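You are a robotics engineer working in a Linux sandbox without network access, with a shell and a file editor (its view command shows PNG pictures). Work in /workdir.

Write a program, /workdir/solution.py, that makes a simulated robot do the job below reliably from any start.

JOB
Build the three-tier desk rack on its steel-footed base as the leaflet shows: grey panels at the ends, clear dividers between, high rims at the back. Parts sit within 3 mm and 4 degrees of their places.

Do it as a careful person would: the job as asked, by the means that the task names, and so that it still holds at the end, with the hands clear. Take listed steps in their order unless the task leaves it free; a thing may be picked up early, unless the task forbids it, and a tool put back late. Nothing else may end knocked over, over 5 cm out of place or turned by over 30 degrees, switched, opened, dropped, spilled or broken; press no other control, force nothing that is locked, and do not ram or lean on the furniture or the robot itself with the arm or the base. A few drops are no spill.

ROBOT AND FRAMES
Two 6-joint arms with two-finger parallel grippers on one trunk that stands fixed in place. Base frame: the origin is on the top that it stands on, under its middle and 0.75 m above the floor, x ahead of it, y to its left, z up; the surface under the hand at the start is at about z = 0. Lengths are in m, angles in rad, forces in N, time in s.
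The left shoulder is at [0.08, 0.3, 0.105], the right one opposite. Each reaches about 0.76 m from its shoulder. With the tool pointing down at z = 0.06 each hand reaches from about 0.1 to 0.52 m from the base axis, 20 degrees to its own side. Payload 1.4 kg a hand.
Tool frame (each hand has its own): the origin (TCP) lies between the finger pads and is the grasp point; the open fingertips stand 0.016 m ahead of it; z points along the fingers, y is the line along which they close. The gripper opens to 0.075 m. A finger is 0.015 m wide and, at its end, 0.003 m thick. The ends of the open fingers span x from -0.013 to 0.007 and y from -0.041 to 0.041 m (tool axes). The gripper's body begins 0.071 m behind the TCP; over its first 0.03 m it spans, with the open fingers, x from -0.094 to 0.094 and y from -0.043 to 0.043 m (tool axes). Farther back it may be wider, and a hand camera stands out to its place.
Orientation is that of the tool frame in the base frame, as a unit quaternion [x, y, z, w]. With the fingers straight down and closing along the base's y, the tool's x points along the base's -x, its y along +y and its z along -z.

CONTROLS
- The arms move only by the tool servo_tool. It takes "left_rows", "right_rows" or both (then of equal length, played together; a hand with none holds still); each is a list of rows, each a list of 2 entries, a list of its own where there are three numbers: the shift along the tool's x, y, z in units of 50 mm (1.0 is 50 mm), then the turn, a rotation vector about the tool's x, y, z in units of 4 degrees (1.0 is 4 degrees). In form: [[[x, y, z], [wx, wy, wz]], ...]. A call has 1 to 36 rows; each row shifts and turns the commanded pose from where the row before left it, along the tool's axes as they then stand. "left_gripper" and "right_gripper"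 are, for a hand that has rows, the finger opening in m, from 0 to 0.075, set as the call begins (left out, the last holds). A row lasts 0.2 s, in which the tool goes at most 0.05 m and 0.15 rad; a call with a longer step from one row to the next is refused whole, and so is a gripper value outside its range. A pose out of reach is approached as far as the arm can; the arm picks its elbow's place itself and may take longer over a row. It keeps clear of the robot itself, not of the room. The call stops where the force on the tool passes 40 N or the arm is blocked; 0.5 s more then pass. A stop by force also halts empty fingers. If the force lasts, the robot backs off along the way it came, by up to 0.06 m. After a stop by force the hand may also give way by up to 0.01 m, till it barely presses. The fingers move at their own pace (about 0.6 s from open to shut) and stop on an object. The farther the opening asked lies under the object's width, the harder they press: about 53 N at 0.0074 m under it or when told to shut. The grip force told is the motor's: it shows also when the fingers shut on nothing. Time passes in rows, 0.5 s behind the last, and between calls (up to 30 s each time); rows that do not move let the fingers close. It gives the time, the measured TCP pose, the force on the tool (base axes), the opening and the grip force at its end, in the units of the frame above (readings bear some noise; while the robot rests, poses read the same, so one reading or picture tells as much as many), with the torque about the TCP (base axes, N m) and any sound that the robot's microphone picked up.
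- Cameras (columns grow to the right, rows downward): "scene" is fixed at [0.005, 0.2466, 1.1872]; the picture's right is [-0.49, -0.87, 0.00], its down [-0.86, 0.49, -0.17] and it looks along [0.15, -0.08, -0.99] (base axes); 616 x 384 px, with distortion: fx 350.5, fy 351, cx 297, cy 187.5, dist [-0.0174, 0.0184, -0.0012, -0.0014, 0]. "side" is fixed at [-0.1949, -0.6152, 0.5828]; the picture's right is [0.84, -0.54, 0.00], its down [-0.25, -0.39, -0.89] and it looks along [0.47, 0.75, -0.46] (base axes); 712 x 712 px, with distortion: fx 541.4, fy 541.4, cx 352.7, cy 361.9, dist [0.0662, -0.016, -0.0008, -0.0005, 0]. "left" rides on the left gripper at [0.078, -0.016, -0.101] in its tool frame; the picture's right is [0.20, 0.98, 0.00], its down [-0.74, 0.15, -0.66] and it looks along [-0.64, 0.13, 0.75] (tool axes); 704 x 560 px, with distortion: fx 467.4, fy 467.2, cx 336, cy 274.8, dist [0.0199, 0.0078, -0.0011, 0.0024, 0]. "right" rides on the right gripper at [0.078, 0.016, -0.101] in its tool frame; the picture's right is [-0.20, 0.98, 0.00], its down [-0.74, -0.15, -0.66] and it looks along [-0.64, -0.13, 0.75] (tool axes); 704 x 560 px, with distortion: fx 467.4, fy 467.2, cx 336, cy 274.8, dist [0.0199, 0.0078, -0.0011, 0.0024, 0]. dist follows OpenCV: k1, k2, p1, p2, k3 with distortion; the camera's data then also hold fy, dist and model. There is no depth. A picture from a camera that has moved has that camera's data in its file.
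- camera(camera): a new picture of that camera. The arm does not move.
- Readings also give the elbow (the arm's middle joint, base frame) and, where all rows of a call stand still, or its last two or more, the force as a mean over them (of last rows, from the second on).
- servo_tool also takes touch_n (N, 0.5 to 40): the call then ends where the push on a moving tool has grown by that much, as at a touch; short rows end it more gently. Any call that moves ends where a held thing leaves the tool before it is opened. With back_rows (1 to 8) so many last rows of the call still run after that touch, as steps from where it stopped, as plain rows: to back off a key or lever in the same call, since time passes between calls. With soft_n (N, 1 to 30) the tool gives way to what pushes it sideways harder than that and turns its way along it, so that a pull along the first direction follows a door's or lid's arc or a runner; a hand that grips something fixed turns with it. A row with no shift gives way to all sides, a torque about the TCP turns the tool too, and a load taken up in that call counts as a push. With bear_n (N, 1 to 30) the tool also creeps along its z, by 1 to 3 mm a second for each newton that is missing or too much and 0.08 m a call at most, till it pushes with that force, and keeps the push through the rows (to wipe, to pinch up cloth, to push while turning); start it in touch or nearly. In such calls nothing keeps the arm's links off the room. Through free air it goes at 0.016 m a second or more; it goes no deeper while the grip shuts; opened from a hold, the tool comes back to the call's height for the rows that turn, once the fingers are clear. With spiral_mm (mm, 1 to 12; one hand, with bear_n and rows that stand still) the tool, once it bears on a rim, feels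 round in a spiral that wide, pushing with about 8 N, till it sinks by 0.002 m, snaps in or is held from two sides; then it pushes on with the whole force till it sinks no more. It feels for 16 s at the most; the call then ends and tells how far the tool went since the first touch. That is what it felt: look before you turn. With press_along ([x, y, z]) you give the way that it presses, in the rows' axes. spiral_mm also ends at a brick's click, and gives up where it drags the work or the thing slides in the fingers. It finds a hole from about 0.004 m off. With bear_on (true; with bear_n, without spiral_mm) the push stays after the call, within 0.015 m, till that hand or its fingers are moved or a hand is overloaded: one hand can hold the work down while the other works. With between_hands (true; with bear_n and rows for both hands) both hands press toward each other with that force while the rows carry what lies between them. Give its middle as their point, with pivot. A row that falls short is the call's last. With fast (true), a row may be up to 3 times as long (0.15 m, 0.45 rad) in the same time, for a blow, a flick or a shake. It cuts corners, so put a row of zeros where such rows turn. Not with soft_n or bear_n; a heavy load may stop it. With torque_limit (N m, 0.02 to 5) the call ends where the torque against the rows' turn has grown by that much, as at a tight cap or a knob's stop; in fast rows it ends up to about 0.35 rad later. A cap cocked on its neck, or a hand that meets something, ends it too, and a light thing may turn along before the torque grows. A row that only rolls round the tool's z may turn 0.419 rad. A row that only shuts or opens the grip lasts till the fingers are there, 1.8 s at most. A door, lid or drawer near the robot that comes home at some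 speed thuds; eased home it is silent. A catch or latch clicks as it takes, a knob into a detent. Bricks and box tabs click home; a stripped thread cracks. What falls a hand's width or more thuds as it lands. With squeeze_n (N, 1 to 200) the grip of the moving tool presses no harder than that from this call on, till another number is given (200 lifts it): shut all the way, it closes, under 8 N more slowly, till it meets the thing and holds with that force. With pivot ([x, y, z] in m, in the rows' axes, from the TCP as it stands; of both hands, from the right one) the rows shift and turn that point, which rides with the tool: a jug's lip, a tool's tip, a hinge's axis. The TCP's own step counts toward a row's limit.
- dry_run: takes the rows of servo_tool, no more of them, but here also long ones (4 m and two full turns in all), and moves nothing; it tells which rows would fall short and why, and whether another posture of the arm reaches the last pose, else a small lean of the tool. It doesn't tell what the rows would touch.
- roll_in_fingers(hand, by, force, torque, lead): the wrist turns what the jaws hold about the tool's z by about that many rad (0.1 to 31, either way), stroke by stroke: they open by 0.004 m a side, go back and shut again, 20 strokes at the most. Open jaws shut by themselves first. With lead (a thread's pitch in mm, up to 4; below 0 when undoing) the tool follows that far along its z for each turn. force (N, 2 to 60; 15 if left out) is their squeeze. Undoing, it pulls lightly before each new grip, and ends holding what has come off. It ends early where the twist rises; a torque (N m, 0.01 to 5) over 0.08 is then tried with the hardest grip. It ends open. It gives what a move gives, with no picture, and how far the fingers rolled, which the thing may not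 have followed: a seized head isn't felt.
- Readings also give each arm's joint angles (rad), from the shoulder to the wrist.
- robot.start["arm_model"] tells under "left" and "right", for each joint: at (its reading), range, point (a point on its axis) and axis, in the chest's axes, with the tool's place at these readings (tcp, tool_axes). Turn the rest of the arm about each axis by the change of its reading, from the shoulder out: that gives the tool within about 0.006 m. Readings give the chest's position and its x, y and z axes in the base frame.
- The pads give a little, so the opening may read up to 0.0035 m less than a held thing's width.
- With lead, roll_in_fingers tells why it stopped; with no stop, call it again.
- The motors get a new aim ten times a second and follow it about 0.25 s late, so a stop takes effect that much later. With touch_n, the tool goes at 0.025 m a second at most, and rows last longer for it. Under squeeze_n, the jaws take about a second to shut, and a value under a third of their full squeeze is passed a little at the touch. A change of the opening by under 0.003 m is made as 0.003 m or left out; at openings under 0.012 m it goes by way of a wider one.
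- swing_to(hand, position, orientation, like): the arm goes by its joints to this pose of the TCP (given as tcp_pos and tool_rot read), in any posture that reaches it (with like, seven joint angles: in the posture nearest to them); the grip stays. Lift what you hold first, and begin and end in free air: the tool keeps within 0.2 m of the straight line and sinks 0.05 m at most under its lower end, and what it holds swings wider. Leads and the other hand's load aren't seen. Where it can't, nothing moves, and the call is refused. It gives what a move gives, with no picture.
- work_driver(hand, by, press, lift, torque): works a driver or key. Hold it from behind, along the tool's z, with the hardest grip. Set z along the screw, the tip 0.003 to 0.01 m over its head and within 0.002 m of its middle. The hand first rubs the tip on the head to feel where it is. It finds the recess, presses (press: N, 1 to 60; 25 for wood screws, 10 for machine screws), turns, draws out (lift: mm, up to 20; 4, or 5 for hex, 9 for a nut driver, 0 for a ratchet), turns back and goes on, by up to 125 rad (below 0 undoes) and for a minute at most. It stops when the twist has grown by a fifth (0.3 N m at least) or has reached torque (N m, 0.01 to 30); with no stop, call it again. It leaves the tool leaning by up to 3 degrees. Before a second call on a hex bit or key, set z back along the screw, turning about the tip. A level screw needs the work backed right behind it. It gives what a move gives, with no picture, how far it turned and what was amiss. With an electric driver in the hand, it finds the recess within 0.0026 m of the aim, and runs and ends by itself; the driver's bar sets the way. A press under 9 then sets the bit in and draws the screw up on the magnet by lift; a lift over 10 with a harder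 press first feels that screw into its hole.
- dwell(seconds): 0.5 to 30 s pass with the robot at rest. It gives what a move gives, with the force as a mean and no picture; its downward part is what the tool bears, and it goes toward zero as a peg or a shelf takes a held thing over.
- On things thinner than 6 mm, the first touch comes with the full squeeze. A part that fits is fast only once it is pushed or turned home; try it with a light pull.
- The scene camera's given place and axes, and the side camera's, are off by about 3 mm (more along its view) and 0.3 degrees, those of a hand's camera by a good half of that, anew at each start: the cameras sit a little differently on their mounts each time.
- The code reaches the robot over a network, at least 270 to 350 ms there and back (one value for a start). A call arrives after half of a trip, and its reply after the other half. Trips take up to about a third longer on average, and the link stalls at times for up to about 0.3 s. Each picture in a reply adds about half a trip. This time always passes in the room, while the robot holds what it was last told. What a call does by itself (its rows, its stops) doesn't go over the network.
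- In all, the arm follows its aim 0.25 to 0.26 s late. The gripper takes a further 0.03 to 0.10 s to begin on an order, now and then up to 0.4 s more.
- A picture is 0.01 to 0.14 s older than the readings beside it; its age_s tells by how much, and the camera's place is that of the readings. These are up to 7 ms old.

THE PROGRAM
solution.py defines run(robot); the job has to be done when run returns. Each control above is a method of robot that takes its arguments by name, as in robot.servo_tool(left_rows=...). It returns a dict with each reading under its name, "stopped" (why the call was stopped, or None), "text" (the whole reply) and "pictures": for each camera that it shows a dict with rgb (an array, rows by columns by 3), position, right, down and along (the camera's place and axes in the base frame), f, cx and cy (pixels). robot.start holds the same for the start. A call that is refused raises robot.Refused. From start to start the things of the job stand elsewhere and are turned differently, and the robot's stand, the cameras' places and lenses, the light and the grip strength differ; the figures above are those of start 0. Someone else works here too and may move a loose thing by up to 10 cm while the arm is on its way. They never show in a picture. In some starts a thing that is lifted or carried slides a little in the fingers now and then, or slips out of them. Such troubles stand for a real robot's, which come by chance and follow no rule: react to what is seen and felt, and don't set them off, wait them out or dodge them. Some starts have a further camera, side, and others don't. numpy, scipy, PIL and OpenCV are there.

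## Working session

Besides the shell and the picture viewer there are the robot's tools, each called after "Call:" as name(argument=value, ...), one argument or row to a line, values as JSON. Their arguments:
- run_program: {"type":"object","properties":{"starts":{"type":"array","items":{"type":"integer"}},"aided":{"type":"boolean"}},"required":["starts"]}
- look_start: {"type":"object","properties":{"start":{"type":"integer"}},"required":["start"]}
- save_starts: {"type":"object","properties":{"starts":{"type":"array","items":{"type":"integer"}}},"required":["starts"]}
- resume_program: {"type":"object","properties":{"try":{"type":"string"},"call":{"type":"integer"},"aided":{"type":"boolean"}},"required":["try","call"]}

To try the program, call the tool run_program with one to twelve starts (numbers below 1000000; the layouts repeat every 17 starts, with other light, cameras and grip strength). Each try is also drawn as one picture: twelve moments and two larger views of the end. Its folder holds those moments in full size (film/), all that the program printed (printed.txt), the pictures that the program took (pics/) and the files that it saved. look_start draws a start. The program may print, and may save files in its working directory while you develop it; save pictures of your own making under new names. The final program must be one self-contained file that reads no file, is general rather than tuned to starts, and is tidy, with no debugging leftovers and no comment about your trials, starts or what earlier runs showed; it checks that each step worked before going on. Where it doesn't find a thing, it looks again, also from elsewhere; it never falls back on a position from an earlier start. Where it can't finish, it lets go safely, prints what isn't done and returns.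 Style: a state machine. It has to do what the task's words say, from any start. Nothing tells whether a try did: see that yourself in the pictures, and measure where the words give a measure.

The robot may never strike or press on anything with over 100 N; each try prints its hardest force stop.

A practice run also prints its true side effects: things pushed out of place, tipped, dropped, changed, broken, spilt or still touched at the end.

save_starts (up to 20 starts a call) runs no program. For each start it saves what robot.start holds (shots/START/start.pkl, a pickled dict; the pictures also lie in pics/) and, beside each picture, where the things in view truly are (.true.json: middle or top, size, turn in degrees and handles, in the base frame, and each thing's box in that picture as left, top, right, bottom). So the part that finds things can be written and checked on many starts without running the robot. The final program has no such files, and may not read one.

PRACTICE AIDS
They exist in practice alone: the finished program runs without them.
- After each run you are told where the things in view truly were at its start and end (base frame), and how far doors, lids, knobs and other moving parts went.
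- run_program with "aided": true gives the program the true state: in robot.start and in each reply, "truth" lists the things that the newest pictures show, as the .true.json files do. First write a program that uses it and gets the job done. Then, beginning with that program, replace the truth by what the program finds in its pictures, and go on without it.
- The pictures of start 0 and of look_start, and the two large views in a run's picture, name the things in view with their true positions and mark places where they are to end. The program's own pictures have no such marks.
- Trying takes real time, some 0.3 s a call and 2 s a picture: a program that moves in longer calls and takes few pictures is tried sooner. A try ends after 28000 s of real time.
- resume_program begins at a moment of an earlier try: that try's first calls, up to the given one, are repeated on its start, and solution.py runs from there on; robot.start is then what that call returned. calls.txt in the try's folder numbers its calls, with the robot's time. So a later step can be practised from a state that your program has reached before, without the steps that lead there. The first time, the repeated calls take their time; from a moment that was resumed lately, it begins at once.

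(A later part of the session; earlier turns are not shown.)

```bash
cd /workdir; cat src/f_route.py src/h_survey.py
```

```text
# ---------------------------------------------------------------- keeping clear

MARGIN = 0.025
WAYS = [(0.12, 0.4, MARGIN), (0.2, 0.8, MARGIN), (0.2, 0.8, 0.015)]  # rise, tilt and margin
LOW_WAYS = [(0.01, 0, 0.012), (0.06, 0.1, 0.015)]
HOVER = {PANEL: 0.046, SHELF: 0.032, BASE: 0.032}
TRAY_BALLS = np.vstack([balls((-0.14, y, z), (0.14, y, z), 0.013, 14) for y, z in
                        ((-0.041, 0.013), (0, 0.013), (0.041, 0.013), (0.041, 0.037))])
LOAD_BALLS = {
    PANEL: np.vstack([balls((0, -0.042, z), (0, 0.042, z), 0.005, 7) for z in (-0.045, 0, 0.045)]
                     + [balls((0, y, -0.03), (0, y, 0.03), 0.005, 5) for y in (-0.042, 0.042)]),
    SHELF: TRAY_BALLS,
    BASE: TRAY_BALLS * [1.03, 1.1, 1.2, 1] - [0, 0, 0.01, 0],
}
FOOT_PLATES = np.array([[(0.02, y - 0.105, 0), (0.1, y + 0.105, 0.008)] for y in (-0.3, 0.3)])
FOOT_GUARDS = FOOT_PLATES + [(0, -0.005, 0), (0, 0.005, 0.062)]
LOOKOUT = np.array([0, -0.6, 1.65, 1.35, -0.2, 1.7])
MIRROR = {"left": np.ones(6), "right": np.array([-1, 1, 1, 1, -1, -1])}


def ball_gaps(first, second):
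    """Least gap between two sets of balls."""
    first, gap = np.float32(first), np.inf
    for ball in np.moveaxis(np.float32(second), -2, 0)[..., None, :]:
        apart = first[..., :3] - ball[..., :3]
        apart = np.sqrt(np.einsum("...i,...i", apart, apart)) - first[..., 3] - ball[..., 3]
        gap = np.minimum(gap, apart.min(-1))
    return gap


def box_gaps(spheres, solids):
    """Least gap between each set of balls and solids, given as (boxes, pose)."""
    gap = np.ones(spheres.shape[:-2])
    centres, radii = np.float32(spheres[..., :3]), np.float32(spheres[..., 3])
    for boxes, pose in solids:
        local = carry(np.float32(inv(pose)), centres)
        for low, high in np.float32(boxes):
            out = np.maximum(np.maximum(low - local, local - high), 0)
            gap = np.minimum(gap, (np.sqrt(np.einsum("...i,...i", out, out)) - radii).min(-1))
    return gap


def heights(spheres):
    """Least gap between each set of balls and the table."""
    return (spheres[..., 2] - spheres[..., 3]).min(-1)


def table_points(world):
    """Points that surely lie over the table: the arms' feet and the corners of the things."""
    corners = [carry(thing.where(), thing.corners()) for thing in world.things]
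    return np.vstack(corners + [FOOT_PLATES.reshape(-1, 3) * [1, 0.85, 1]])[:, :2]


def surroundings(world, without=()):
    """Solids to keep clear of: the things, the arms' feet, and walls round the work area."""
    across = table_points(world)[:, 1]
    walls = np.array([[(0.7, -2, -1), (2, 2, 2)], [(-2, max(0.66, across.max() + 0.15), -1), (2, 2, 2)],
                      [(-2, -2, -1), (2, min(-0.66, across.min() - 0.15), 2)]])
    return [(np.r_[walls, FOOT_PLATES], np.eye(4))] + [
        (thing.shape.boxes + 0.008 * (thing.shape is LEAFLET) * np.array([[-1], [1]]), thing.where())
        for thing in world.things if thing not in without]


def own_gaps(spheres):
    """Least gap from an arm's hand to its upper arm, and from the arm to the robot's pole."""
    return np.minimum(ball_gaps(spheres[..., BALLS_TO_WRIST:, :], spheres[..., :BALLS_TO_ELBOW, :]),
                      ball_gaps(spheres[..., BALLS_TO_ELBOW - 1:, :], POLE_BALLS))


def room_by_readings(arm, joints, opening):
    """The robot keeps clear of itself by its own readings: the gap as it sees it."""
    spheres = arm.balls(joints, opening, as_read=True)
    feet = box_gaps(spheres[..., BALLS_TO_WRIST:, :], [(FOOT_GUARDS, np.eye(4))])
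    return np.minimum(own_gaps(spheres), feet) - 0.004


def clearance(arm, joints, solids, opening, load=None, others=None):
    """Least gap from an arm and its load, (shape, pose in the hand), to anything else."""
    spheres = arm.balls(joints, opening)
    if load:
        held = place_balls(arm.tool(joints) @ load[1], LOAD_BALLS[load[0]])
        spheres = np.concatenate([spheres, held], -2)
    free = spheres[..., BALLS_TO_SHOULDER:, :]
    gaps = [box_gaps(free, solids), heights(free), own_gaps(spheres),
            room_by_readings(arm, joints, opening)]
    return np.min(gaps if others is None else gaps + [ball_gaps(free, others)], 0)


def coarse_balls(arm, joints):
    spheres = arm.balls(joints)
    held = [place_balls(arm.tool(joints) @ arm.load.pose, LOAD_BALLS[arm.load.shape][::2])
            ] if arm.load else []
    return np.vstack([spheres[:BALLS_TO_HAND], spheres[BALLS_TO_HAND::2]] + held) + [0, 0, 0, 0.012]


def present_clearance(arm):
    """A function that gives an arm's clearance among things as they stand now."""
    solids, others = surroundings(arm.world, [arm.load]), coarse_balls(arm.other, arm.other.joints())
    load, opening = arm.load and (arm.load.shape, arm.load.pose), max(arm.width, arm.opening)
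    return lambda joints: np.minimum(clearance(arm, joints, solids, opening, load, others),
                                     0.1 * arm.from_shunned(joints))


def stopovers(arm, start, goal, rise, tilt, count=400):
    """Random joint angles near the way between two postures, up to so much higher."""
    rng = arm.world.rng
    share = np.clip(rng.uniform(-0.5, 1.5, (count, 1)), 0, 1)
    joints = start + (goal - start) * share
    if tilt > 0.5:
        joints += rng.normal(0, tilt / 2, (count, 6)) * rng.random((count, 1))
    tools = arm.tool(joints)
    size = rng.random((count, 1)) ** 2 * (0.3 + rise * 3)
    turn = size * rng.normal(0, [tilt, tilt, 1], (count, 3))
    shift = size * rng.normal(0, [0.16, 0.16, 0], (count, 3)) + rise * rng.random((count, 1)) * Z
    moved = frame(turn=turn) @ tools
    moved[:, :3, 3] = tools[:, :3, 3] + shift
    return arm.solve(moved)


def route(arm, goal, gaps, rise, tilt, margin):
    """Corners of a clear way through joint space, from a roadmap that is checked as needed."""
    nodes = ends = np.array([arm.joints(), goal])
    end_gaps, end_points = gaps(ends), arm.tool(ends)[:, :3, 3]

    def clear(joints, least):
        away = norm(arm.tool(joints)[:, None, :3, 3] - end_points, axis=-1)
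        return gaps(joints) > np.minimum(least, (end_gaps - 0.003 + 0.15 * away).min(1))

    def passable(i, j):
        count = int(norm((nodes[i] - nodes[j]) * JOINT_COST) / 0.04) + 3
        return clear(np.linspace(nodes[i], nodes[j], count), margin).all()

    if passable(0, 1):
        return ends
    nodes = stopovers(arm, *ends, rise, tilt)
    nodes = nodes[arm.leeway(nodes) > 0.04]
    nodes = np.vstack([ends, nodes[clear(nodes, margin + 0.002)][:130]])
    cost = norm((nodes[:, None] - nodes) * JOINT_COST, axis=-1) ** 1.3 + 0.15
    cost[0, 1] = cost[1, 0] = 0
    checked = set()
    for _ in range(120):
        total, before = dijkstra(cost, indices=0, return_predecessors=True)
        if np.isinf(total[1]):
            break
        chain = [1]
        while chain[0] != 0:
            chain.insert(0, before[chain[0]])
        for i, j in zip(chain, chain[1:]):
            if (i, j) not in checked and not passable(i, j):
                cost[i, j] = cost[j, i] = 0
                break
            checked.add((i, j))
        else:
            i = 0
            while i < len(chain) - 2:
                if passable(chain[i], chain[i + 2]):
                    del chain[i + 1]
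                else:
                    i += 1
            return nodes[chain]
    return None


def lookout(arm, pan):
    """A raised posture; the pan counts outward."""
    return (LOOKOUT + [pan, 0, 0, 0, 0, 0]) * MIRROR[arm.side]


def go(arm, goal):
    """Moves an arm to true joint angles if there is a clear way, and tells whether there was."""
    gaps, heavy = present_clearance(arm), arm.load is not None and arm.load.shape is BASE
    routes = (route(arm, goal, gaps, *kind) for kind in LOW_WAYS * heavy + WAYS)
    corners, path = next((way for way in routes if way is not None), None), []
    if corners is None:
        return False
    for a, b in zip(corners, corners[1:]):
        count = int(abs((b - a) * JOINT_COST).max() / (0.08 if arm.load else 0.14)) + 2
        share = np.arange(1, count + 1)[:, None] / count
        path += list(a + (b - a) * (share - 0.13 * np.sin(2 * np.pi * share)))
    if norm(goal - arm.joints()) > 0.005:
        arm.follow(path, rest=2)
    return True


def go_lookout(arm, pan):
    goal = lookout(arm, pan)
    return present_clearance(arm)(goal[None])[0] > MARGIN and go(arm, goal)


def retire(arm):
    """Raises an arm well clear of the things."""
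    return any(go_lookout(arm, pan) for pan in (0.3, 0.9, -0.2))


def make_room(arm, goal):
    """Raises the other arm aside, clear of where an arm is and where it is going."""
    taken = np.vstack([coarse_balls(arm, joints) for joints in np.linspace(arm.joints(), goal, 5)])

    def room(pan):
        return min(ball_gaps(coarse_balls(arm.other, lookout(arm.other, pan)), taken), 0.06)

    pans = sorted((0.3, 0.7, 1.1, 1.5, -0.2), key=room, reverse=True)
    return arm.other.load is None and any(go_lookout(arm.other, pan) for pan in pans)


def travel(arm, goal):
    """Moves an arm to true joint angles; the other arm yields if it has to."""
    gap = ball_gaps(coarse_balls(arm, goal), coarse_balls(arm.other, arm.other.joints()))
    if not (gap > 0.04 and go(arm, goal) or make_room(arm, goal) and go(arm, goal)):
        arm.shun(goal)
        raise Trouble(f"no clear way for the {arm.side} arm")


def hover(arm, tool, shape):
    """Joint angles over a pose of the tool, as high as the arm gets with ease."""
    joints = arm.solve(lift(tool, np.linspace(0.07, HOVER[shape], 5)))
    leeway, gaps = arm.leeway(joints), present_clearance(arm)(joints)
    if not leeway.max() > -0.1:
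        raise Trouble(f"the {arm.side} arm cannot reach")
    return joints[(np.minimum(leeway, 0.15) + 5 * np.minimum(gaps, 0.02)).argmax()]


def rise(arm, shape):
    """Lifts the tool straight up, as far as it goes with ease."""
    ways = np.arange(0.07, 0.005, -0.006)
    joints = arm.solve(lift(arm.where(), ways))
    leeway = np.minimum(arm.leeway(joints), 20 * room_by_readings(arm, joints, arm.opening))
    merit = np.minimum(leeway, np.where(ways < HOVER[shape], -0.06, 0.15))
    arm.follow(arm.line(lift(arm.where(), ways[merit.argmax()]), 0.006), free=False)


# ---------------------------------------------------------------- where to look from

def blur_of(world, picture, eye, thing):
    """How far off a thing's corners might still be after a picture from that pose."""
    outline = Outline(picture, *world.staging(eye, [thing]))
    jacobian = outline.jacobian()
    covariance = inv(jacobian.T * outline.weight @ jacobian / 4 + np.diag(sigmas(4, 3) ** -2.0))
    rates = [adjoint(frame(-corner))[:3] for corner in thing.corners()]
    return np.sqrt(np.mean([np.trace(rate @ covariance @ rate.T) for rate in rates]))


def viewpoint(arm, things, afresh, distance, count=40000):
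    """Joint angles from which an arm's camera, about so far off, measures the things best; and
    their cost. `afresh` asks for another place than the present one."""
    world, rng = arm.world, arm.world.rng
    points = np.vstack([carry(thing.where(), thing.corners()) for thing in things])
    aside, away = rng.normal(0, [0.17, 0.3, 0], (count, 3)), rng.uniform(0.72 * distance, 0.65, count)
    eyes = (frame(points.mean(0)) @ about(Z, rng.uniform(-np.pi, np.pi, count))
            @ about(X, -rng.uniform(95, 175, count) * DEG) @ about(Z, rng.normal(np.pi, 1.1, count))
            @ frame(-np.outer(away, Z)) @ frame(turn=aside - 0.22 * X))
    joints = arm.solve(eyes @ inv(arm.mount))
    lens, now = arm.lens, arm.joints()
    world.cover(lens, world.cameras[arm.side].where(), alone=True)
    good = np.flatnonzero(arm.leeway(joints) > 0.1)
    seen = carry(inv(eyes[good]), points)
    inside = (lens.lookup(lens.robot_depth, lens.project(seen)) > 0.15).mean(1)
    effort = norm((joints[good] - now) * JOINT_COST, axis=1)
    order = np.argsort((abs(away - distance) + 0.2 * norm(aside, axis=1))[good] - inside
                       + 0.04 * effort + afresh * (effort < 0.8))
    choices, gaps = now[None][afresh:], present_clearance(arm)
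    for batch in np.array_split(joints[good[order]], 8):
        if len(choices) < 40 and len(batch):
            choices = np.r_[choices, batch[gaps(batch) > MARGIN + 0.01]]
    best = None, np.inf
    for choice in np.r_[choices[:8], choices[8::4][:14]]:
        eye = arm.tool(choice) @ arm.mount
        world.cover(lens, eye)
        cost = np.mean([blur_of(world, lens, eye, thing) for thing in things])
        cost *= 0.8 if (choice == now).all() else 1 + 0.06 * norm((choice - now) * JOINT_COST)
        best = min(best, (choice, cost), key=lambda item: item[1])
    return best


# ---------------------------------------------------------------- finding things anywhere

CELL = 0.006
GRID = np.stack(np.meshgrid(np.arange(-0.1, 0.85, CELL), np.arange(-0.85, 1, CELL),
                            indexing="ij"), -1)


def patch(x, y, z=0.0):
    """Points that fill a level rectangle, given as two ranges."""
    axes = [np.linspace(*span, int(1.5 * (span[1] - span[0]) / CELL) + 1) for span in (x, y)]
    return np.array([(u, v, z) for u in axes[0] for v in axes[1]])


def ring(x, y, width, z=0.0):
    points = patch((-x - width, x + width), (-y - width, y + width), z)
    return points[(abs(points[:, :2]) > [x, y]).any(1)]


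def card_line(x, z):
    y = -0.096 + 0.156 * z / 0.265
    return patch(x, (y - 0.004, y + 0.004), z)


def card_sides(z):
    return np.vstack([card_line((-0.25, -0.22), z), card_line((0.22, 0.25), z)])


SIGNS = {
    SHELF: [("black", patch((-0.146, 0.146), (-0.048, 0.048), 0.03), 0.5),
            ("bare", ring(0.155, 0.057, 0.018, 0.03), -0.5)],
    HOLDER: [("bare", np.vstack([patch((x - 0.002, x + 0.002), (-0.042, 0.042), z)
                                 for x in HOLDER_SLOTS / 1000]), 0.25) for z in (0.03, 0.1)]
    + [("bare", ring(0.118, 0.05, 0.025, z), -0.25) for z in (0.03, 0.1)],
    LEAFLET: [("bare", patch((-0.2, 0.2), (-0.094, -0.07)), 0.2),
              ("bare", patch((-0.2, 0.2), (-0.125, -0.1)), -0.2)]
    + [sign for z in (0.03, 0.1, 0.24) for sign in (("pale", card_line((-0.205, 0.205), z), 0.1),
                                                    ("pale", card_sides(z), -0.1))],
}
LEDGE = np.vstack([patch((-0.15, 0.15), (y, y)) for y in (-0.0555, 0.0555)]
                  + [patch((x, x), (-0.05, 0.05)) for x in (-0.1535, 0.1535)])
PANEL_RIM = patch((-0.001, 0.001), (-0.04, 0.04), 0.049)
PANEL_FACE = carry(about(Y, np.pi / 2), patch((-0.036, 0.018), (-0.034, 0.034)))


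def sample(picture, image, points):
    """An image's values where some points of the room show, and whether they do."""
    seen = carry(inv(picture.eye), points)
    return picture.lookup(image, picture.project(seen)), picture.shows(seen)


def tones(picture):
    """For each pixel, from -1 to 1: how unlike the table top it is in colour, and how black."""
    blurred = cv2.GaussianBlur(picture.log, (0, 0), 3 if picture.name in SIDES else 0.5)
    both = np.dstack([blurred[..., 0] - blurred[..., 2], blurred.mean(2)])
    values, shown = sample(picture, both, patch((0, 0.55), (-0.4, 0.6)))
    values = values[shown] if shown.sum() > 50 else both.reshape(-1, 2)
    warmth, light = np.median(values[values[:, 0] >= np.percentile(values[:, 0], 75)], 0)
    return np.clip(np.dstack([0.55 - both[..., 0] / warmth, light - both[..., 1] - 0.5]) / 0.2, -1, 1)


def cell_gaps(solids, height):
    return box_gaps(np.dstack([GRID, np.tile([height, 0], GRID.shape[:2] + (1,))])[..., None, :], solids)


class Chart:
    """Maps of the table from above, at several heights, fused from many pictures."""

    def __init__(self):
        self.open = cell_gaps([(FOOT_PLATES, np.eye(4))], 0) > 0.005
        self.views = {points[0, 2]: [] for signs in SIGNS.values() for _, points, _ in signs}
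        self.scores = {}

    def add(self, picture):
        image, self.scores = tones(picture), {}
        for height, views in self.views.items():
            values, shown = sample(picture, image, np.dstack([GRID, np.full(self.open.shape, height)]))
            views.append((np.float16(values), shown & self.open))

    def layer(self, height, tone):
        """A cell is empty if any picture shows the table through it, and 0 if none shows it."""
        values, shown = map(np.array, zip(*self.views[height]))
        bare = np.where(shown, values[..., 0], 1).min(0) * shown.any(0)
        black = (values[..., 1] * shown).sum(0) / np.maximum(shown.sum(0), 1)
        return np.float32(np.minimum(bare, {"bare": 1, "black": black, "pale": 0.5 - black}[tone]))

    def match(self, signs, yaws):
        """For each heading and cell: how well the signs of a shape fit there."""
        total = np.zeros((len(yaws), *self.open.shape), np.float32)
        for tone, points, weight in signs:
            layer = self.layer(points[0, 2], tone)
            for scores, yaw in zip(total, yaws):
                cells = np.round(carry(about(Z, yaw), points)[:, :2] / CELL).astype(int)
                reach = abs(cells).max()
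                kernel = np.zeros((2 * reach + 1,) * 2, np.float32)
                np.add.at(kernel, tuple((cells + reach).T), weight / len(points))
                scores += cv2.filter2D(layer, -1, kernel, borderType=cv2.BORDER_CONSTANT)
        return total

    def candidates(self, shape, others):
        """Likely poses of a shape on the table, away from other things; the best one first."""
        shape = SHELF if shape is BASE else shape
        if shape not in self.scores:
            yaws = np.arange(-180, 180 if shape is LEAFLET else 0, 3) * DEG
            scores = self.match(SIGNS[shape], yaws)
            self.scores[shape] = scores.max(0), yaws[scores.argmax(0)]
        scores, yaws = self.scores[shape]
        solids = [(other.shape.boxes, other.where()) for other in others]
        scores = scores * (cell_gaps(solids, 0.015) > 0.035)
        peaks = scores >= np.maximum(cv2.dilate(scores, np.ones((5, 5))), max(0.25, scores.max() - 0.2))
        return [frame(np.r_[GRID[peaks][i], 0], yaws[peaks][i] * Z) for i in np.argsort(-scores[peaks])]


def values_on(picture, image, thing, points):
    """An image's values at those of some points of a thing that nothing hides."""
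    points = carry(thing.where(), points)
    values, shown = sample(picture, image, points)
    for screen in thing.world.things:
        if screen is not thing or thing.shape is not PANEL:
            back = inv(screen.where())
            shown &= ~blocked((back @ picture.eye)[:3, 3], carry(back, points), screen.shape.boxes,
                              shrink=-0.0015)
    return list(values[shown])


def lightness(picture, panels):
    """For each panel: how much lighter than the others its rim and its face look, if they show."""
    image, shades = picture.log.mean(2), {panel: [] for panel in panels}
    for points in (PANEL_RIM, PANEL_FACE):
        values = {panel: values_on(picture, image, panel, points) for panel in panels}
        light = {panel: np.median(seen) for panel, seen in values.items() if len(seen) > 3}
        if len(light) >= len(panels) - 1:
            for panel, value in light.items():
                shades[panel].append(value - np.median(list(light.values())))
    return shades
```

```bash
cd /workdir; cat src/g_plan.py; cat dev/dbg.py dev/dbg2.py dev/noside.py
```

```text
# ---------------------------------------------------------------- choosing grips and places

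def pinches(point, turn, leans, back=0.0):
    """Grips on an upright plate, from either side, with the fingers leaning in its plane."""
    return np.array([frame(point, (turn + flip) * Z) @ frame(-back * np.sin(lean * DEG) * X, -lean * DEG * Y)
                     @ DOWN for lean in leans for flip in (0, np.pi)])


def lean_of(grips):
    return np.arccos(-grips[..., 2, 2])


PANEL_GRIPS = pinches((0, 0, 0.026), np.pi / 2, range(-20, 61, 10), 0.034)
RIM_GRIPS = pinches((0, 0.049, 0.0465), 0, (-20, -10, 0, 10, 20, 30, 36, 42))
END_GRIPS = np.concatenate([pinches((x, 0, 0.046), np.pi / 2, (0, 20, 40)) for x in (-0.1478, 0.1478)])
GRIPS = {PANEL: PANEL_GRIPS, SHELF: np.r_[RIM_GRIPS, END_GRIPS], BASE: RIM_GRIPS[:12]}
HANDICAPS = {shape: 0.03 * lean_of(grips) + np.minimum(2 * abs(grips[:, 0, 3]), 0.12)
             for shape, grips in GRIPS.items()}
RACK_OUTLINE = np.array([[(-0.15, -0.052, -0.3), (0.15, 0.052, 0.05)],
                         [(-0.128, -0.046, 0), (0.128, 0.046, 0.11)]])
HALF_TURN = about(Z, np.pi)
OPENING = 0.028
AMPLE, ENOUGH = 0.3, 0.14


class Move:
    """One arm takes a thing by a grip and sets it at a place on a support (None: the table)."""

    def __init__(self, thing, arm, grip, place, support, quality):
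        self.thing, self.arm, self.grip = thing, arm, grip
        self.place, self.support, self.quality = place, support, quality
        self.origin, self.troubled = (thing.pose, thing.parent), False

    def undone(self):
        return Move(self.thing, self.arm, self.grip, *self.origin, self.quality)

    def target(self):
        return self.support.where() @ self.place if self.support else self.place

    def misses(self):
        """How far the thing's corners are from their places, along its axes."""
        corners = self.thing.corners()
        return carry(inv(self.target()) @ self.thing.where(), corners) - corners

    def made(self):
        miss = twist(inv(self.target()) @ self.thing.where())
        return (norm(miss[:3]) < 0.003 and norm(miss[3:]) < 4 * DEG
                and self.misses()[:, 2].max() < 0.004)


def ease(arm, shape, poses, solids=None, trays=None):
    """For each pose of a part and each grip: the leeway of the joints at it and over it, and
    with solids also the room for the arm, as a number on the same scale. `trays` are the
    poses of racks that are yet to be built under the part."""
    tools = poses[..., None, :, :] @ GRIPS[shape]
    joints, above = arm.solve(tools), arm.solve(lift(tools, HOVER[shape]))
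    quality = np.minimum(np.minimum(arm.leeway(joints), arm.leeway(above)), AMPLE)
    if shape is SHELF:
        quality[..., len(RIM_GRIPS):] -= 9 * (poses[..., 2, 3:] > 0.015)
    near = quality > 0
    if solids is not None and near.any():
        gaps = np.minimum(clearance(arm, joints[near], solids, OPENING),
                          room_by_readings(arm, above[near], OPENING))
        if trays is not None:
            frames = np.broadcast_to(inv(trays)[..., None, :, :], tools.shape)[near]
            links = arm.balls(joints[near])[:, :BALLS_TO_HAND]
            links[..., :3] = carry(frames, links[..., :3])
            gaps = np.minimum(gaps, box_gaps(links, [(RACK_OUTLINE, np.eye(4))]) - 0.008)
        quality[near] = np.minimum(quality[near], 35 * (gaps - 0.001))
        quality -= 0.25 * np.exp(-(np.minimum(*arm.from_shunned(np.array([joints, above]))) / 0.3) ** 2)
    return np.maximum(quality, -1) - HANDICAPS[shape]


def eases(world, shape, *arguments):
    """The same for both arms, along the last but one axis."""
    quality = np.stack([ease(arm, shape, *arguments) for arm in world.arms.values()], -2)
    if shape is PANEL:
        quality = np.maximum(quality[..., ::2], quality[..., 1::2]).repeat(2, -1)
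    return quality


def best(quality):
    return quality.max((-1, -2))


def pick_eases(world, thing):
    return eases(world, thing.shape, thing.where(), surroundings(world, [thing]))


def move_for(world, thing, quality, place, support=None):
    """The move with the best of the arms and grips."""
    side, index = np.unravel_index(quality.argmax(), quality.shape)
    move = Move(thing, world.arms[SIDES[side]], GRIPS[thing.shape][index], place, support,
                quality.max())
    if thing.shape is PANEL:
        solids, flips = surroundings(world, [thing]), [np.eye(4), HALF_TURN]
        pair = slice(index // 2 * 2, index // 2 * 2 + 2)
        at_pick, at_place = ease(move.arm, PANEL, np.array([thing.where(), move.target()]), solids)[:, pair]
        move.grip = PANEL_GRIPS[pair][at_pick.argmax()]
        move.place = place @ flips[at_pick.argmax() ^ at_place.argmax()]
    return move


def free_places(world, thing, count, gone=(), around=None):
    """Random poses for a tray on the table or the emptied holder, clear of everything else;
    and their gaps."""
    rng, points = world.rng, table_points(world)
    if around is None:
        spots = np.c_[rng.uniform(points.min(0), points.max(0), (10 * count, 2)),
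                      rng.uniform(-np.pi, np.pi, 10 * count)]
    else:
        spots = np.c_[around[:, :2, 3], heading(around)][rng.integers(len(around), size=3 * count)]
        spots += rng.normal(0, [0.012, 0.012, 0.1], spots.shape)
    levels = world.level(spots * [1, 1, 0], 0.022, gone)
    poses = frame(np.c_[spots[:, :2], levels - thing.corners()[0, 2]], np.outer(spots[:, 2], Z))
    hull = ConvexHull(points).equations
    outside = carry(poses, thing.corners()[::2])[..., :2] @ hull[:, :2].T + hull[:, 2]
    inside = outside.max((1, 2)) < 0.01
    poses = poses[inside]
    spheres = place_balls(lift(poses, 1.1 * levels[inside]), LOAD_BALLS[BASE][:42])
    trunks = np.vstack([POLE_BALLS[:1]] + [np.r_[root[:2, 3], 0.02, 0.05] for root in ROOTS.values()])
    gaps = np.minimum(box_gaps(spheres, surroundings(world, [thing, *gone])), ball_gaps(spheres, trunks))
    return poses[gaps > 0.016][:count], gaps[gaps > 0.016][:count]


def apart(first, second):
    """For two stacks of poses: whether trays there would leave room between them."""
    spine = balls((-0.11, 0, 0), (0.11, 0, 0), 0.082, 4)
    return ball_gaps(place_balls(first, spine)[:, None], place_balls(second, spine)) > 0


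def toil(thing, poses):
    """A small cost for taking a tray far, or turning it far."""
    now = thing.where()
    return (0.25 * norm(poses[:, :2, 3] - now[:2, 3], axis=1)
            + 0.015 * abs(wrap(heading(poses) - heading(now))))


def matching(quality, greys, ends):
    """Given quality[..., panel, seat]: the best worst case, and who goes where in it."""
    worst, pairs = np.full(quality.shape[:-2], AMPLE), []
    for kind in (True, False):
        panels, seats = np.flatnonzero(np.equal(greys, kind)), np.flatnonzero(np.equal(ends, kind))
        orders = np.array(list(itertools.permutations(panels, len(seats))), int)
        if len(seats):
            chosen = quality[..., orders, seats]
            merit = chosen.min(-1) + 0.01 * chosen.mean(-1)
            worst = np.minimum(worst, merit.max(-1))
            pairs += list(zip(np.moveaxis(orders[merit.argmax(-1)], -1, 0), seats))
    return worst, pairs


def next_panel(world, panels, tray, free_seats, more_tiers):
    """The move for one of a tray's free seats that leaves good moves for all later ones."""
    seats = np.array([SEATS[i] for i in free_seats] + list(NEXT_TIER @ SEATS) * more_tiers)
    ends = [i != 1 for i in free_seats] + [True, False, True] * more_tiers
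    picks = np.array([pick_eases(world, panel) for panel in panels])
    quality = np.minimum(picks[:, None], eases(world, PANEL, tray.where() @ seats, surroundings(world)))
    _, pairs = matching(best(quality), [panel.grey for panel in panels], ends)
    i, j = min((pair for pair in pairs if pair[1] < len(free_seats)),
               key=lambda pair: quality[pair].max())
    return move_for(world, panels[i], quality[i, j], seats[j], tray)


def next_shelf(world, shelves, tray):
    """The move that sets a shelf on the rack, or first somewhere better for taking it."""
    tiers = np.array([NEXT_TIER, NEXT_TIER @ NEXT_TIER])[:len(shelves)]
    at_tiers = eases(world, SHELF, tray.where() @ tiers, surroundings(world))
    picks = np.array([pick_eases(world, shelf) for shelf in shelves])
    direct = best(np.minimum(picks[:, None], at_tiers))
    good = min(ENOUGH, best(at_tiers[0]) - 0.03)
    merit = (direct[:, 0] > good) + direct[:, 0] + (direct[::-1, -1] > good) * (len(shelves) - 1)
    i = merit.argmax()
    if direct[i, 0] > good:
        return move_for(world, shelves[i], np.minimum(picks[i], at_tiers[0]), NEXT_TIER, tray)
    poses, gaps = free_places(world, shelves[i], 4000)
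    for solids in (None, surroundings(world, [shelves[i]])):
        there = eases(world, SHELF, poses, solids)
        first, second = np.minimum(picks[i], there), np.minimum(there, at_tiers[0])
        merit = (np.minimum(best(first), best(second)) - 0.4 * toil(shelves[i], poses)
                 - 3 * np.maximum(0.04 - gaps, 0))
        leaders = np.argsort(-merit)[:150]
        poses, gaps, first = poses[leaders], gaps[leaders], first[leaders]
    return move_for(world, shelves[i], first[0], poses[0])


def next_move(world, base):
    """The next move in the leaflet's order, or None once the rack is built."""
    built = base.family()
    panels, shelves = ([part for part in world.parts if part.shape is shape and part not in built]
                       for shape in (PANEL, SHELF))
    tray = [part for part in built if part.shape is not PANEL][-1]
    taken = np.array([part.pose[0, 3] for part in built if part.parent is tray])
    free_seats = [i for i, seat in enumerate(SEATS) if (abs(taken - seat[0, 3]) > 0.03).all()]
    if shelves and free_seats:
        return next_panel(world, panels, tray, free_seats, len(shelves) - 1)
    return next_shelf(world, shelves, tray) if shelves else None


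class Sites:
    """Rates poses for the base by how well the arms would reach all parts of the rack."""

    def __init__(self, world, base):
        panels, shelves = ([part for part in world.parts if part.shape is shape]
                           for shape in (PANEL, SHELF))
        self.world, self.base, self.greys = world, base, [panel.grey for panel in panels]
        self.panel_picks = np.array([pick_eases(world, panel) for panel in panels])
        self.base_pick, self.solids = pick_eases(world, base), surroundings(world, [base])
        self.supply = {}
        for (i, shelf), tier in itertools.product(enumerate(shelves), (0, 1)):
            gone = [base] + (shelves + panels) * tier
            poses, _ = free_places(world, shelf, 900, gone)
            pick = pick_eases(world, shelf)
            there = eases(world, SHELF, poses, surroundings(world, gone + [shelf]))
            there = np.minimum(best(np.minimum(pick, there))[:, None, None], there)
            useful = np.unique(np.argsort(-there, 0)[:6])
            self.supply[i, tier] = pick, poses[useful], np.float32(there[useful])

    def estimate(self, poses, solids):
        """A quick rating of many sites."""
        tiers = np.array([np.eye(4), NEXT_TIER])
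        seats = (tiers[:, None] @ SEATS).reshape(6, 4, 4)
        trays = poses[:, None] @ tiers
        at_seats = eases(self.world, PANEL, poses[:, None] @ seats, solids, trays.repeat(3, 1))
        at_tiers = eases(self.world, SHELF, trays @ NEXT_TIER, solids, trays)
        panels, _ = matching(best(np.minimum(self.panel_picks[:, None], at_seats[:, None])),
                             self.greys, [True, False, True] * 2)
        merit = {}
        for (i, tier), (pick, places, there) in self.supply.items():
            staged = np.where(apart(poses, places)[..., None, None], there, -9).max(1)
            merit[i, tier] = np.maximum(best(np.minimum(pick, at_tiers[:, tier])),
                                        best(np.minimum(staged, at_tiers[:, tier])) - 0.04)
        shelves = np.array([[merit[0, 0], merit[1, 1]], [merit[1, 0], merit[0, 1]]])
        steps = np.concatenate([shelves, np.array([[panels]] * 2)], 1)
        return (steps.min(1) + 0.8 * steps.mean(1)).max(0) - self.remoteness(poses)

    def rehearse(self, pose):
        """A thorough rating of one site: plans all moves through."""
        world, qualities = self.world, []
        present = [(part, part.pose, part.parent) for part in world.parts]
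        self.base.pose = pose
        while len(qualities) < 12 and (move := next_move(world, self.base)):
            move.thing.pose, move.thing.parent = move.place, move.support
            qualities.append(move.quality)
        for part, place, parent in present:
            part.pose, part.parent = place, parent
        return (min(qualities) + 0.8 * np.mean(sorted(qualities)[:4]) - 0.02 * len(qualities)
                - (len(qualities) == 12) - self.remoteness(pose))

    @staticmethod
    def remoteness(poses):
        """A cost for a site that one of the hands' cameras cannot get near."""
        far = np.max([norm(poses[..., :2, 3] - root[:2, 3], axis=-1) for root in ROOTS.values()], 0)
        return 0.4 * np.maximum(far - 0.55, 0)

    def reach(self, poses, solids):
        return np.minimum(self.base_pick, eases(self.world, BASE, poses, solids))

    def burden(self, poses, gaps, solids):
        """The cost of taking the base to some sites."""
        return (toil(self.base, poses) + 2 * np.maximum(0.035 - gaps, 0)
                + 2 * np.maximum(0.15 - best(self.reach(poses, solids)), 0))

    def move(self):
        """The move to a better site, or None if the base stands well enough."""
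        poses, gaps = free_places(self.world, self.base, 5000)
        for solids, cell, keep, count in ((None, 1, 200, 0), (self.solids, 1, 20, 300),
                                          (self.solids, 1.5, 8, 200), (self.solids, 1.5, 8, 0)):
            merits = np.concatenate([
                self.estimate(poses[i:i + 50], solids) - self.burden(poses[i:i + 50], gaps[i:i + 50], solids)
                for i in range(0, len(poses), 50)])
            order = np.argsort(-merits)
            cells = (np.c_[poses[order, :2, 3] / 0.03, heading(poses[order]) / 0.25] / cell).round()
            leaders = order[np.sort(np.unique(cells, axis=0, return_index=True)[1])[:keep]]
            poses, gaps = poses[leaders], gaps[leaders]
            if count:
                more, more_gaps = free_places(self.world, self.base, count, around=poses)
                poses, gaps = np.r_[poses, more], np.r_[gaps, more_gaps]
        merits = [self.rehearse(pose) for pose in poses] - self.burden(poses, gaps, self.solids)
        if merits.max() < self.rehearse(self.base.where()) + 0.03:
            return None
        site = poses[merits.argmax()]
        return move_for(self.world, self.base, self.reach(site, self.solids), site)


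# ======================== development only
import pickle, time, os, sys, builtins
np.set_printoptions(precision=4, suppress=True, linewidth=200)
_log = open("log.txt", "w") if os.path.basename(os.getcwd()) not in ("dev", "workdir") else None
_t0 = time.time()
def log(*a): builtins.print(*a, file=_log, flush=True)
def mmdeg(v): return "[%s | %s]" % (" ".join("%5.1f" % x for x in v[:3] * 1000), " ".join("%5.2f" % x for x in v[3:] / DEG))
class Spy:
    def __init__(s, robot): s.robot, s.start, s.Refused, s.n, s.rec, s.truth, s.time = robot, robot.start, robot.Refused, 0, [], robot.start.get("truth"), 0
    def __getattr__(s, name):
        def call(**k):
            s.n += 1
            r = getattr(s.robot, name)(**k); s.last = r
            if r.get("truth"): s.truth = r["truth"]
            s.time = r.get("time_s", s.time)
            s.rec.append((name, k, {a: b if a != "pictures" else {n: dict(d, rgb=int(d["rgb"].sum())) for n, d in b.items()} for a, b in r.items()}))
            extra = [l for l in r["text"].split("\n") if name != "camera" and not l.startswith(("time_s", "left_", "right_", "chest", "head pan", "left joints", "right joints"))]
            if extra: log("   #%d %s |" % (s.n, name), *extra)
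            return r
        return call
    def dump(s):
        if _log: pickle.dump((s.start, s.rec), open("rec.pkl", "wb"))
def draw(world, picture, tag):
    eye = world.cameras[picture.name].where()
    im = (np.clip(picture.rgb[:, :, ::-1] / 200., 0, 1) ** .6 * 255).astype(np.uint8)
    im[picture.robot_depth < 9] = im[picture.robot_depth < 9] * [1, .8, .8]
    for thing in world.things:
        o = Outline(picture, *world.staging(eye, [thing]))
        if len(o.points):
            for u, k in zip(o.pixels, o.search(1)[2]): cv2.circle(im, tuple(int(x) for x in u * 16), 9, (0, 255, 0) if k > .4 else (0, 0, 255), -1, cv2.LINE_AA, 4)
    if picture.name in SIDES: im = np.ascontiguousarray(im[::-1, ::-1])
    cv2.putText(im, "%d %s" % (world.robot.n, tag), (5, 18), 0, .6, (0, 255, 255), 2)
    os.makedirs("ov", exist_ok=True); cv2.imwrite("ov/%03d_%s.jpg" % (world.robot.n, picture.name), im, [1, 88])
_fit = World.fit
def fit_logged(self, picture, things, *a, **k):
    t = time.time(); f = _fit(self, picture, things, *a, **k)
    if f.expected >= 8: log("   #%d fit %-5s %-10s x%d score %.2f sup %4.0f/%4.0f d %s need %.0f%s %.1fs" % (self.robot.n, picture.name, things[0].name, len(things), f.score, f.support, f.expected, mmdeg(twist(inv(f.guess) @ f.pose)), f.least_support, " wide" * bool(a), time.time() - t))
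    return f
World.fit = fit_logged
_follow = Arm.follow
def follow_logged(self, path, *a, **k):
    _follow(self, path, *a, **k)
    T = self.tool(path[-1]); W = self.where(); e = twist(inv(T) @ W); e = np.r_[T[:3, :3] @ e[:3], T[:3, :3] @ e[3:]]
    r = self.world.robot.last
    log("   #%d t%.0f %s n%d at %s miss %s dq %s F %s w %.4f" % (self.world.robot.n, self.world.robot.time, self.side[0], len(path), W[:3, 3].round(4), mmdeg(e), ((self.joints() - path[-1]) * 1000).round().astype(int), r[self.side + "_contact_force"], self.width))
Arm.follow = follow_logged
_loosen = Thing.loosen
def loosen_logged(self, sigma, *a):
    if sys._getframe(1).f_code.co_name == "see": log("   ~~ wide fit taken for", self.name)
    _loosen(self, sigma, *a)
Thing.loosen = loosen_logged
def from_truth(world, truth):
    def pose(t, z): return frame([*t["centre"][:2], z], Z * t["yaw"] * DEG)
    by = lambda n: [t for t in truth if n in t["name"]]
    s = sigmas([1, 1, .3], [.1, .1, .6])
    base = world.add("base", BASE, pose(by("base")[0], FOOT / 1000), sigmas([1, 1, 1], [.1, .1, .6]))
    shelves = [world.add("shelf%d" % i, SHELF, pose(t, 0), s) for i, t in enumerate(by("shelf"))]
    world.add("leaflet", LEAFLET, pose(by("leaflet")[0], 0), sigmas([3, 3, 2], [.5, .5, .6]))
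    c = np.mean([t["centre"] for t in by("grey")], 0)
    holder = world.add("holder", HOLDER, frame([c[0], c[1], 0], -Z * np.pi / 2), s)
    panels = [world.add("panel%d" % i, PANEL, p, sigmas([.7, .7, .3], [.4, .8, .4]), holder) for i, p in enumerate(HOLDER_PLACES)]
    for i, p in enumerate(panels): p.grey = i not in (1, 4)
    return base, shelves, holder, panels
_route = route
def route(arm, goal, gaps, *a):
    t = time.time(); r = _route(arm, goal, gaps, *a)
    if r is None or len(r) > 2 or gaps.__name__ == "wary": log("   route %s %s %s corners %s gaps %s goal %s %.1fs" % (arm.side, gaps.__name__, a, None if r is None else len(r), (gaps(np.array([arm.joints(), goal])) * 1000).round(), goal.round(2), time.time() - t))
    return r
_viewpoint = viewpoint
def viewpoint(arm, things, *a, **k):
    t = time.time(); j, c = _viewpoint(arm, things, *a, **k)
    log("   viewpoint", arm.side, [x.name for x in things][:2], "cost %.2f" % (c * 1000), None if j is None else j.round(2), "%.1fs" % (time.time() - t)); return j, c
# hooks on the state machine
B = [None]
_study = Eyes.study
def study_logged(eyes, picture, wanted=(), loose=None, ignored=None):
    r = _study(eyes, picture, wanted, loose, ignored); self = B[0]
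    draw(self.world, picture, self.now + " " + " ".join(t.name for t in wanted if t)); m = self.move
    if m and m.thing in wanted:
        if isinstance(m.thing.parent, Arm) or self.now == "check":
            log("   -> off", mmdeg(twist(inv(m.target()) @ m.thing.where())), "doubt", (self.world.doubt(m.thing, m.support) * 1000).round(1) if m.support else "", "in hand", mmdeg(twist(m.thing.pose @ m.grip)) if self.now != "check" else "", "true", true_off(self))
        else: log("   -> rel", mmdeg(twist(inv(m.thing.where() @ m.grip) @ m.arm.where())), "doubt", (self.world.doubt(m.thing, m.arm) * 1000).round(1), "true", true_off(self))
    return r
Eyes.study = study_logged
def true_of(self, thing):
    key = {PANEL: ("panel", "divider"), SHELF: ("shelf",), BASE: ("base",)}[thing.shape]; c = carry(thing.where(), [thing.corners().mean(0)])[0]
    ts = [t for t in self.world.robot.truth or [] if any(k in t["name"] for k in key)]
    t = min(ts, key=lambda t: norm(t["centre"] - c), default=None)
    return t if t and norm(t["centre"] - c) < .04 else None
def true_off(self):
    m = self.move; a = true_of(self, m.thing)
    if not a: return None
    if not m.support or not (isinstance(m.thing.parent, Arm) or self.now == "check"): return a["centre"], a["yaw"], a["tilt"], "est", carry(m.thing.where(), [m.thing.corners().mean(0)])[0].round(3).tolist()
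    b = true_of(self, m.support)
    if not b: return None
    S = frame(b["centre"], Z * b["yaw"] * DEG) @ frame(-m.support.corners().mean(0)) @ m.place
    return ((carry(inv(S), [a["centre"]])[0] - m.thing.corners().mean(0)) * 1000).round(1).tolist(), "yaw", round(float(wrap(a["yaw"] * DEG - heading(S)) / DEG), 1), "tilt", a["tilt"]
def logged_state(name):
    f = getattr(Builder, name)
    def g(self):
        B[0] = self; self.now = name; log("== %s  #%d t%.0f real %.0f" % (name, self.world.robot.n, self.world.robot.time, time.time() - _t0))
        try: r = f(self)
        except Trouble as e: log("!! TROUBLE", e); raise
        except Exception as e: import traceback; log("!! ERROR", traceback.format_exc()); raise
        if name == "choose" and self.move and r == self.approach:
            m = self.move; T = m.target()
            log("#### move %s by %s lean %.0f grip %s q %.2f to %s %.0f on %s" % (m.thing.name, m.arm.side, lean_of(m.grip) / DEG, m.grip[:3, 3].round(3), m.quality, T[:3, 3].round(3), heading(T) / DEG, m.support and m.support.name))
        return r
    g.__name__ = name; setattr(Builder, name, g)
for _n in "begin survey identify choose approach grasp carry set_down align seat release check finish recover give_up".split():
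    if hasattr(Builder, _n): logged_state(_n)
_cand = Chart.candidates
def cand_logged(self, shape, others):
    r = _cand(self, shape, others); sc = self.scores[SHELF if shape is BASE else shape][0]
    log("   chart", {SHELF: "tray", BASE: "base", HOLDER: "holder", LEAFLET: "leaflet"}.get(shape), len(self.views[0.03]), "views", ["%.2f (%.2f %.2f %.0f)" % (sc[tuple(np.round((p[:2, 3] - GRID[0, 0]) / CELL).astype(int))], *p[:2, 3], heading(p) / DEG) for p in r[:4]])
    return r
Chart.candidates = cand_logged
_face = Eyes.face
def face_logged(self, thing, pictures):
    r = _face(self, thing, pictures); log("   face margin %.2f heading %.0f" % (r, heading(thing.pose) / DEG)); return r
Eyes.face = face_logged
_identify = Builder.identify
def identify(self):
    r = _identify(self)
    log("   shades", [(t.name[:5], round(float(np.mean(v or 0)), 2), len(v)) for t, v in self.shades.items()])
    for t in self.trays + [self.holder, self.leaflet]: log("   found", t.name, t.where()[:3, 3].round(4), round(heading(t.where()) / DEG, 1))
    return None if SURVEY_ONLY else r
Builder.identify = identify
SURVEY_ONLY = False
def run(robot):
    import resource
    spy = Spy(robot)
    try: Builder(spy).work()
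    finally: spy.dump(); log("real", time.time() - _t0, "rss", resource.getrusage(0).ru_maxrss // 1024)
MOST_ATTEMPTS = 8
_spy_init = Spy.__init__
def _no_side(s, robot):
    _spy_init(s, robot); s.start = dict(s.start, pictures={k: v for k, v in s.start["pictures"].items() if k != "side"})
Spy.__init__ = _no_side
```

```bash
cd /workdir; ls runs | tail -5; ls runs/*016* | head -20; cat dev/seats.py | head -40
```

```text
016_start112
016_start116
016_start117
016_start125
016_start134
runs/016_start103:
calls.txt
film
film.png
log.txt
ov
pics
printed.txt
rec.pkl
solution.py

runs/016_start106:
calls.txt
film
film.png
log.txt
ov
pics
printed.txt
rec.pkl
import sys,re
# prints the seat states of a run compactly; argv: log, filter word
L=[l.rstrip() for l in open(sys.argv[1]) if " fit " not in l]
word=sys.argv[2] if len(sys.argv)>2 else ""
lo,hi=(int(x) for x in sys.argv[3:5]) if len(sys.argv)>3 else (0,10**6)
on=False;mv="";last=None;n=0
def short(l):
    l=re.sub(r"in hand \[.*?\] ","",l); l=re.sub(r" at \[.*?\]","",l); l=re.sub(r" w 0\.\d+","",l); l=re.sub(r" +"," ",l); return l.replace("'","")[:170]
for i,l in enumerate(L):
    if l.startswith("####"):
        mv=l
        if word in mv and "on None" not in mv and lo<=n<=hi: print(l)
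    m=re.match(r"== (\w+)  #(\d+)",l)
    if m:
        n=int(m.group(2))
        on=m.group(1)=="seat" and word in mv and lo<=n<=hi
        if on: print("== seat #%d from"%n,short(last))
    elif "-> off" in l:
        last=l
        if on and "-> off" not in L[i+1]: print("   ",short(l))
    elif on: print("   ",short(l))
```

```bash
cd /workdir; python dev/seats.py runs/016_start103/log.txt clear | head -70
```

```text
#### move clear divider by right lean 10 grip [-0.    -0.006  0.026] q 0.21 to [0.214 0.027 0.069] -18 on base
== seat #82 from  -> off [ 0.4 -1.8 21.8 | -0.10 0.84 -0.01] doubt [0.5 0.3 0.4] true ([-0.2, -1.3, 21.6], yaw, 1.0, tilt, 1)
     #83 t357 r n6 miss [ -1.2 -1.3 4.8 | -0.52 0.57 0.13] dq [ -1 6 -26 34 5 3] F [1.4, 3.9, 8.9]
     #84 t362 r n21 miss [ -0.9 -1.2 7.5 | 0.63 0.06 0.10] dq [ -2 -15 -9 15 6 3] F [0.4, 3.1, 3.1]
     #85 t364 r n6 miss [ -0.2 -0.5 -0.9 | -0.13 0.04 0.24] dq [ 0 0 4 -1 0 4] F [-1.6, -1.8, -3.4]
== seat #95 from  -> off [ 1.0 -1.2 20.9 | 0.04 0.73 -0.32] doubt [0.5 0.3 0.4] true ([0.8, -1.0, 20.6], yaw, 1.0, tilt, 1)
     #96 t388 r n5 miss [ -1.3 -3.3 6.0 | 0.02 -0.15 -0.01] dq [ 0 -16 -2 17 -2 0] F [2.4, 4.2, 5.3]
     #97 t394 r n21 miss [ -0.1 -3.7 7.2 | 0.45 -0.24 -0.25] dq [ -4 -22 1 12 0 0] F [1.7, 4.2, 4.3]
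     #98 t396 r n6 miss [ -0.6 -0.5 0.2 | -0.08 0.18 0.24] dq [ 0 0 -1 3 3 4] F [-2.2, -2.6, -3.5]
== seat #107 from  -> off [ 0.2 -1.6 21.2 | 0.31 0.31 -0.08] doubt [0.4 0.4 0.4] true ([0.8, -1.0, 21.6], yaw, 1.0, tilt, 0)
     #108 t423 r n5 miss [ -1.2 -2.3 5.2 | -0.29 0.15 -0.00] dq [ 0 -5 -14 25 0 0] F [1.2, 2.1, 7.8]
     #109 t428 r n21 miss [ -1.3 -2.9 6.5 | 0.55 0.32 -0.28] dq [ -5 -19 0 13 9 -2] F [0.5, 3.7, 3.8]
     #110 t430 r n6 miss [ -0.2 -0.7 -0.0 | -0.15 0.05 0.25] dq [0 0 0 3 0 4] F [-1.7, -1.2, -3.2]
== seat #121 from  -> off [ 1.8 -1.1 22.5 | 0.11 1.18 -0.14] doubt [0.4 0.3 0.4] true ([1.7, -0.1, 22.6], yaw, 0.0, tilt, 1)
     #122 t456 r n6 miss [ -0.7 -2.3 4.9 | -0.91 0.28 -0.02] dq [ 0 6 -28 38 -3 0] F [1.1, 4.4, 11.2]
     #123 t461 r n21 miss [ -1.0 -4.2 7.3 | 0.14 -0.11 -0.02] dq [ -3 -20 -2 19 0 2] F [1.9, 4.8, 3.8]
    !! TROUBLE the clear divider does not go in
== seat #139 from  -> off [ 0.4 -1.0 20.9 | 0.19 0.42 0.10] doubt [0.4 0.5 0.5] true ([0.8, -1.0, 20.6], yaw, 1.0, tilt, 1)
     #140 t534 r n5 miss [ -0.4 -1.7 5.7 | -0.18 0.20 0.01] dq [ -2 -3 -19 26 2 2] F [1.7, 4.0, 9.8]
     #141 t540 r n21 miss [ -0.1 -3.1 7.4 | 0.40 0.13 -0.34] dq [ -6 -17 -7 18 5 -1] F [1.5, 3.9, 5.2]
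     #142 t542 r n6 miss [ -0.9 -1.1 -1.4 | -0.29 0.22 0.11] dq [0 0 5 1 2 1] F [-1.8, -2.0, -2.5]
== seat #156 from  -> off [ 0.9 -1.6 22.3 | 0.05 0.93 -0.21] doubt [0.3 0.4 0.4] true ([1.1, -1.9, 22.6], yaw, 0.0, tilt, 1)
     #157 t568 r n6 miss [ -0.4 -0.5 5.4 | -0.64 0.33 -0.01] dq [ 0 10 -35 37 0 0] F [1.2, 2.2, 9.2]
     #158 t574 r n21 miss [ -0.4 -2.6 7.3 | 0.66 0.10 -0.05] dq [ -5 -20 -3 13 7 3] F [2.0, 4.6, 4.1]
     #159 t576 r n6 miss [ 0.4 1.0 2.0 | 0.26 -0.12 0.01] dq [ 0 0 -8 3 0 0] F [-0.8, -2.0, -2.8]
== seat #167 from  -> off [ 0.7 -1.1 22.9 | 0.58 0.58 -0.45] doubt [0.4 0.5 0.6] true ([0.8, -1.0, 22.6], yaw, 0.0, tilt, 1)
     #168 t604 r n6 miss [ 0.2 0.6 2.4 | 0.31 -0.14 0.01] dq [ 0 -3 -5 2 0 0] F [0.1, 0.1, 2.2]
     #169 t607 r n9 miss [ -0.2 2.5 5.3 | 1.07 -0.42 0.12] dq [ 3 -12 -5 -3 1 -1] F [-0.2, 0.2, 5.0]
     -> off [ 0.2 -0.7 -0.2 | -0.04 0.06 -0.48] doubt [0.4 0.9 0.9] true ([0.5, -0.0, -0.4], yaw, 0.0, tilt, 0)
#### move clear divider by right lean 50 grip [-0.    -0.026  0.026] q 0.24 to [0.216 0.027 0.171] -18 on shelf
== seat #351 from  -> off [ -0.2 0.7 21.2 | 0.04 0.38 0.48] doubt [0.4 0.7 0.7] true ([-0.5, -0.4, 19.6], yaw, 1.0, tilt, 1)
     #352 t1102 r n5 miss [ 0.2 0.9 -0.2 | 0.29 -0.09 -0.03] dq [ 1 -1 5 -9 0 -2] F [2.0, 3.0, 1.9]
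     #353 t1105 r n8 miss [ 3.4 4.9 13.3 | 2.42 -1.44 0.13] dq [ -3 -11 -16 -21 4 3] F [0.5, 0.3, 8.8]
     -> off [ 0.4 0.9 0.9 | -0.10 -0.03 0.27] doubt [0.4 0.9 0.7] true ([0.5, -0.0, -0.4], yaw, 0.0, tilt, 0)
```

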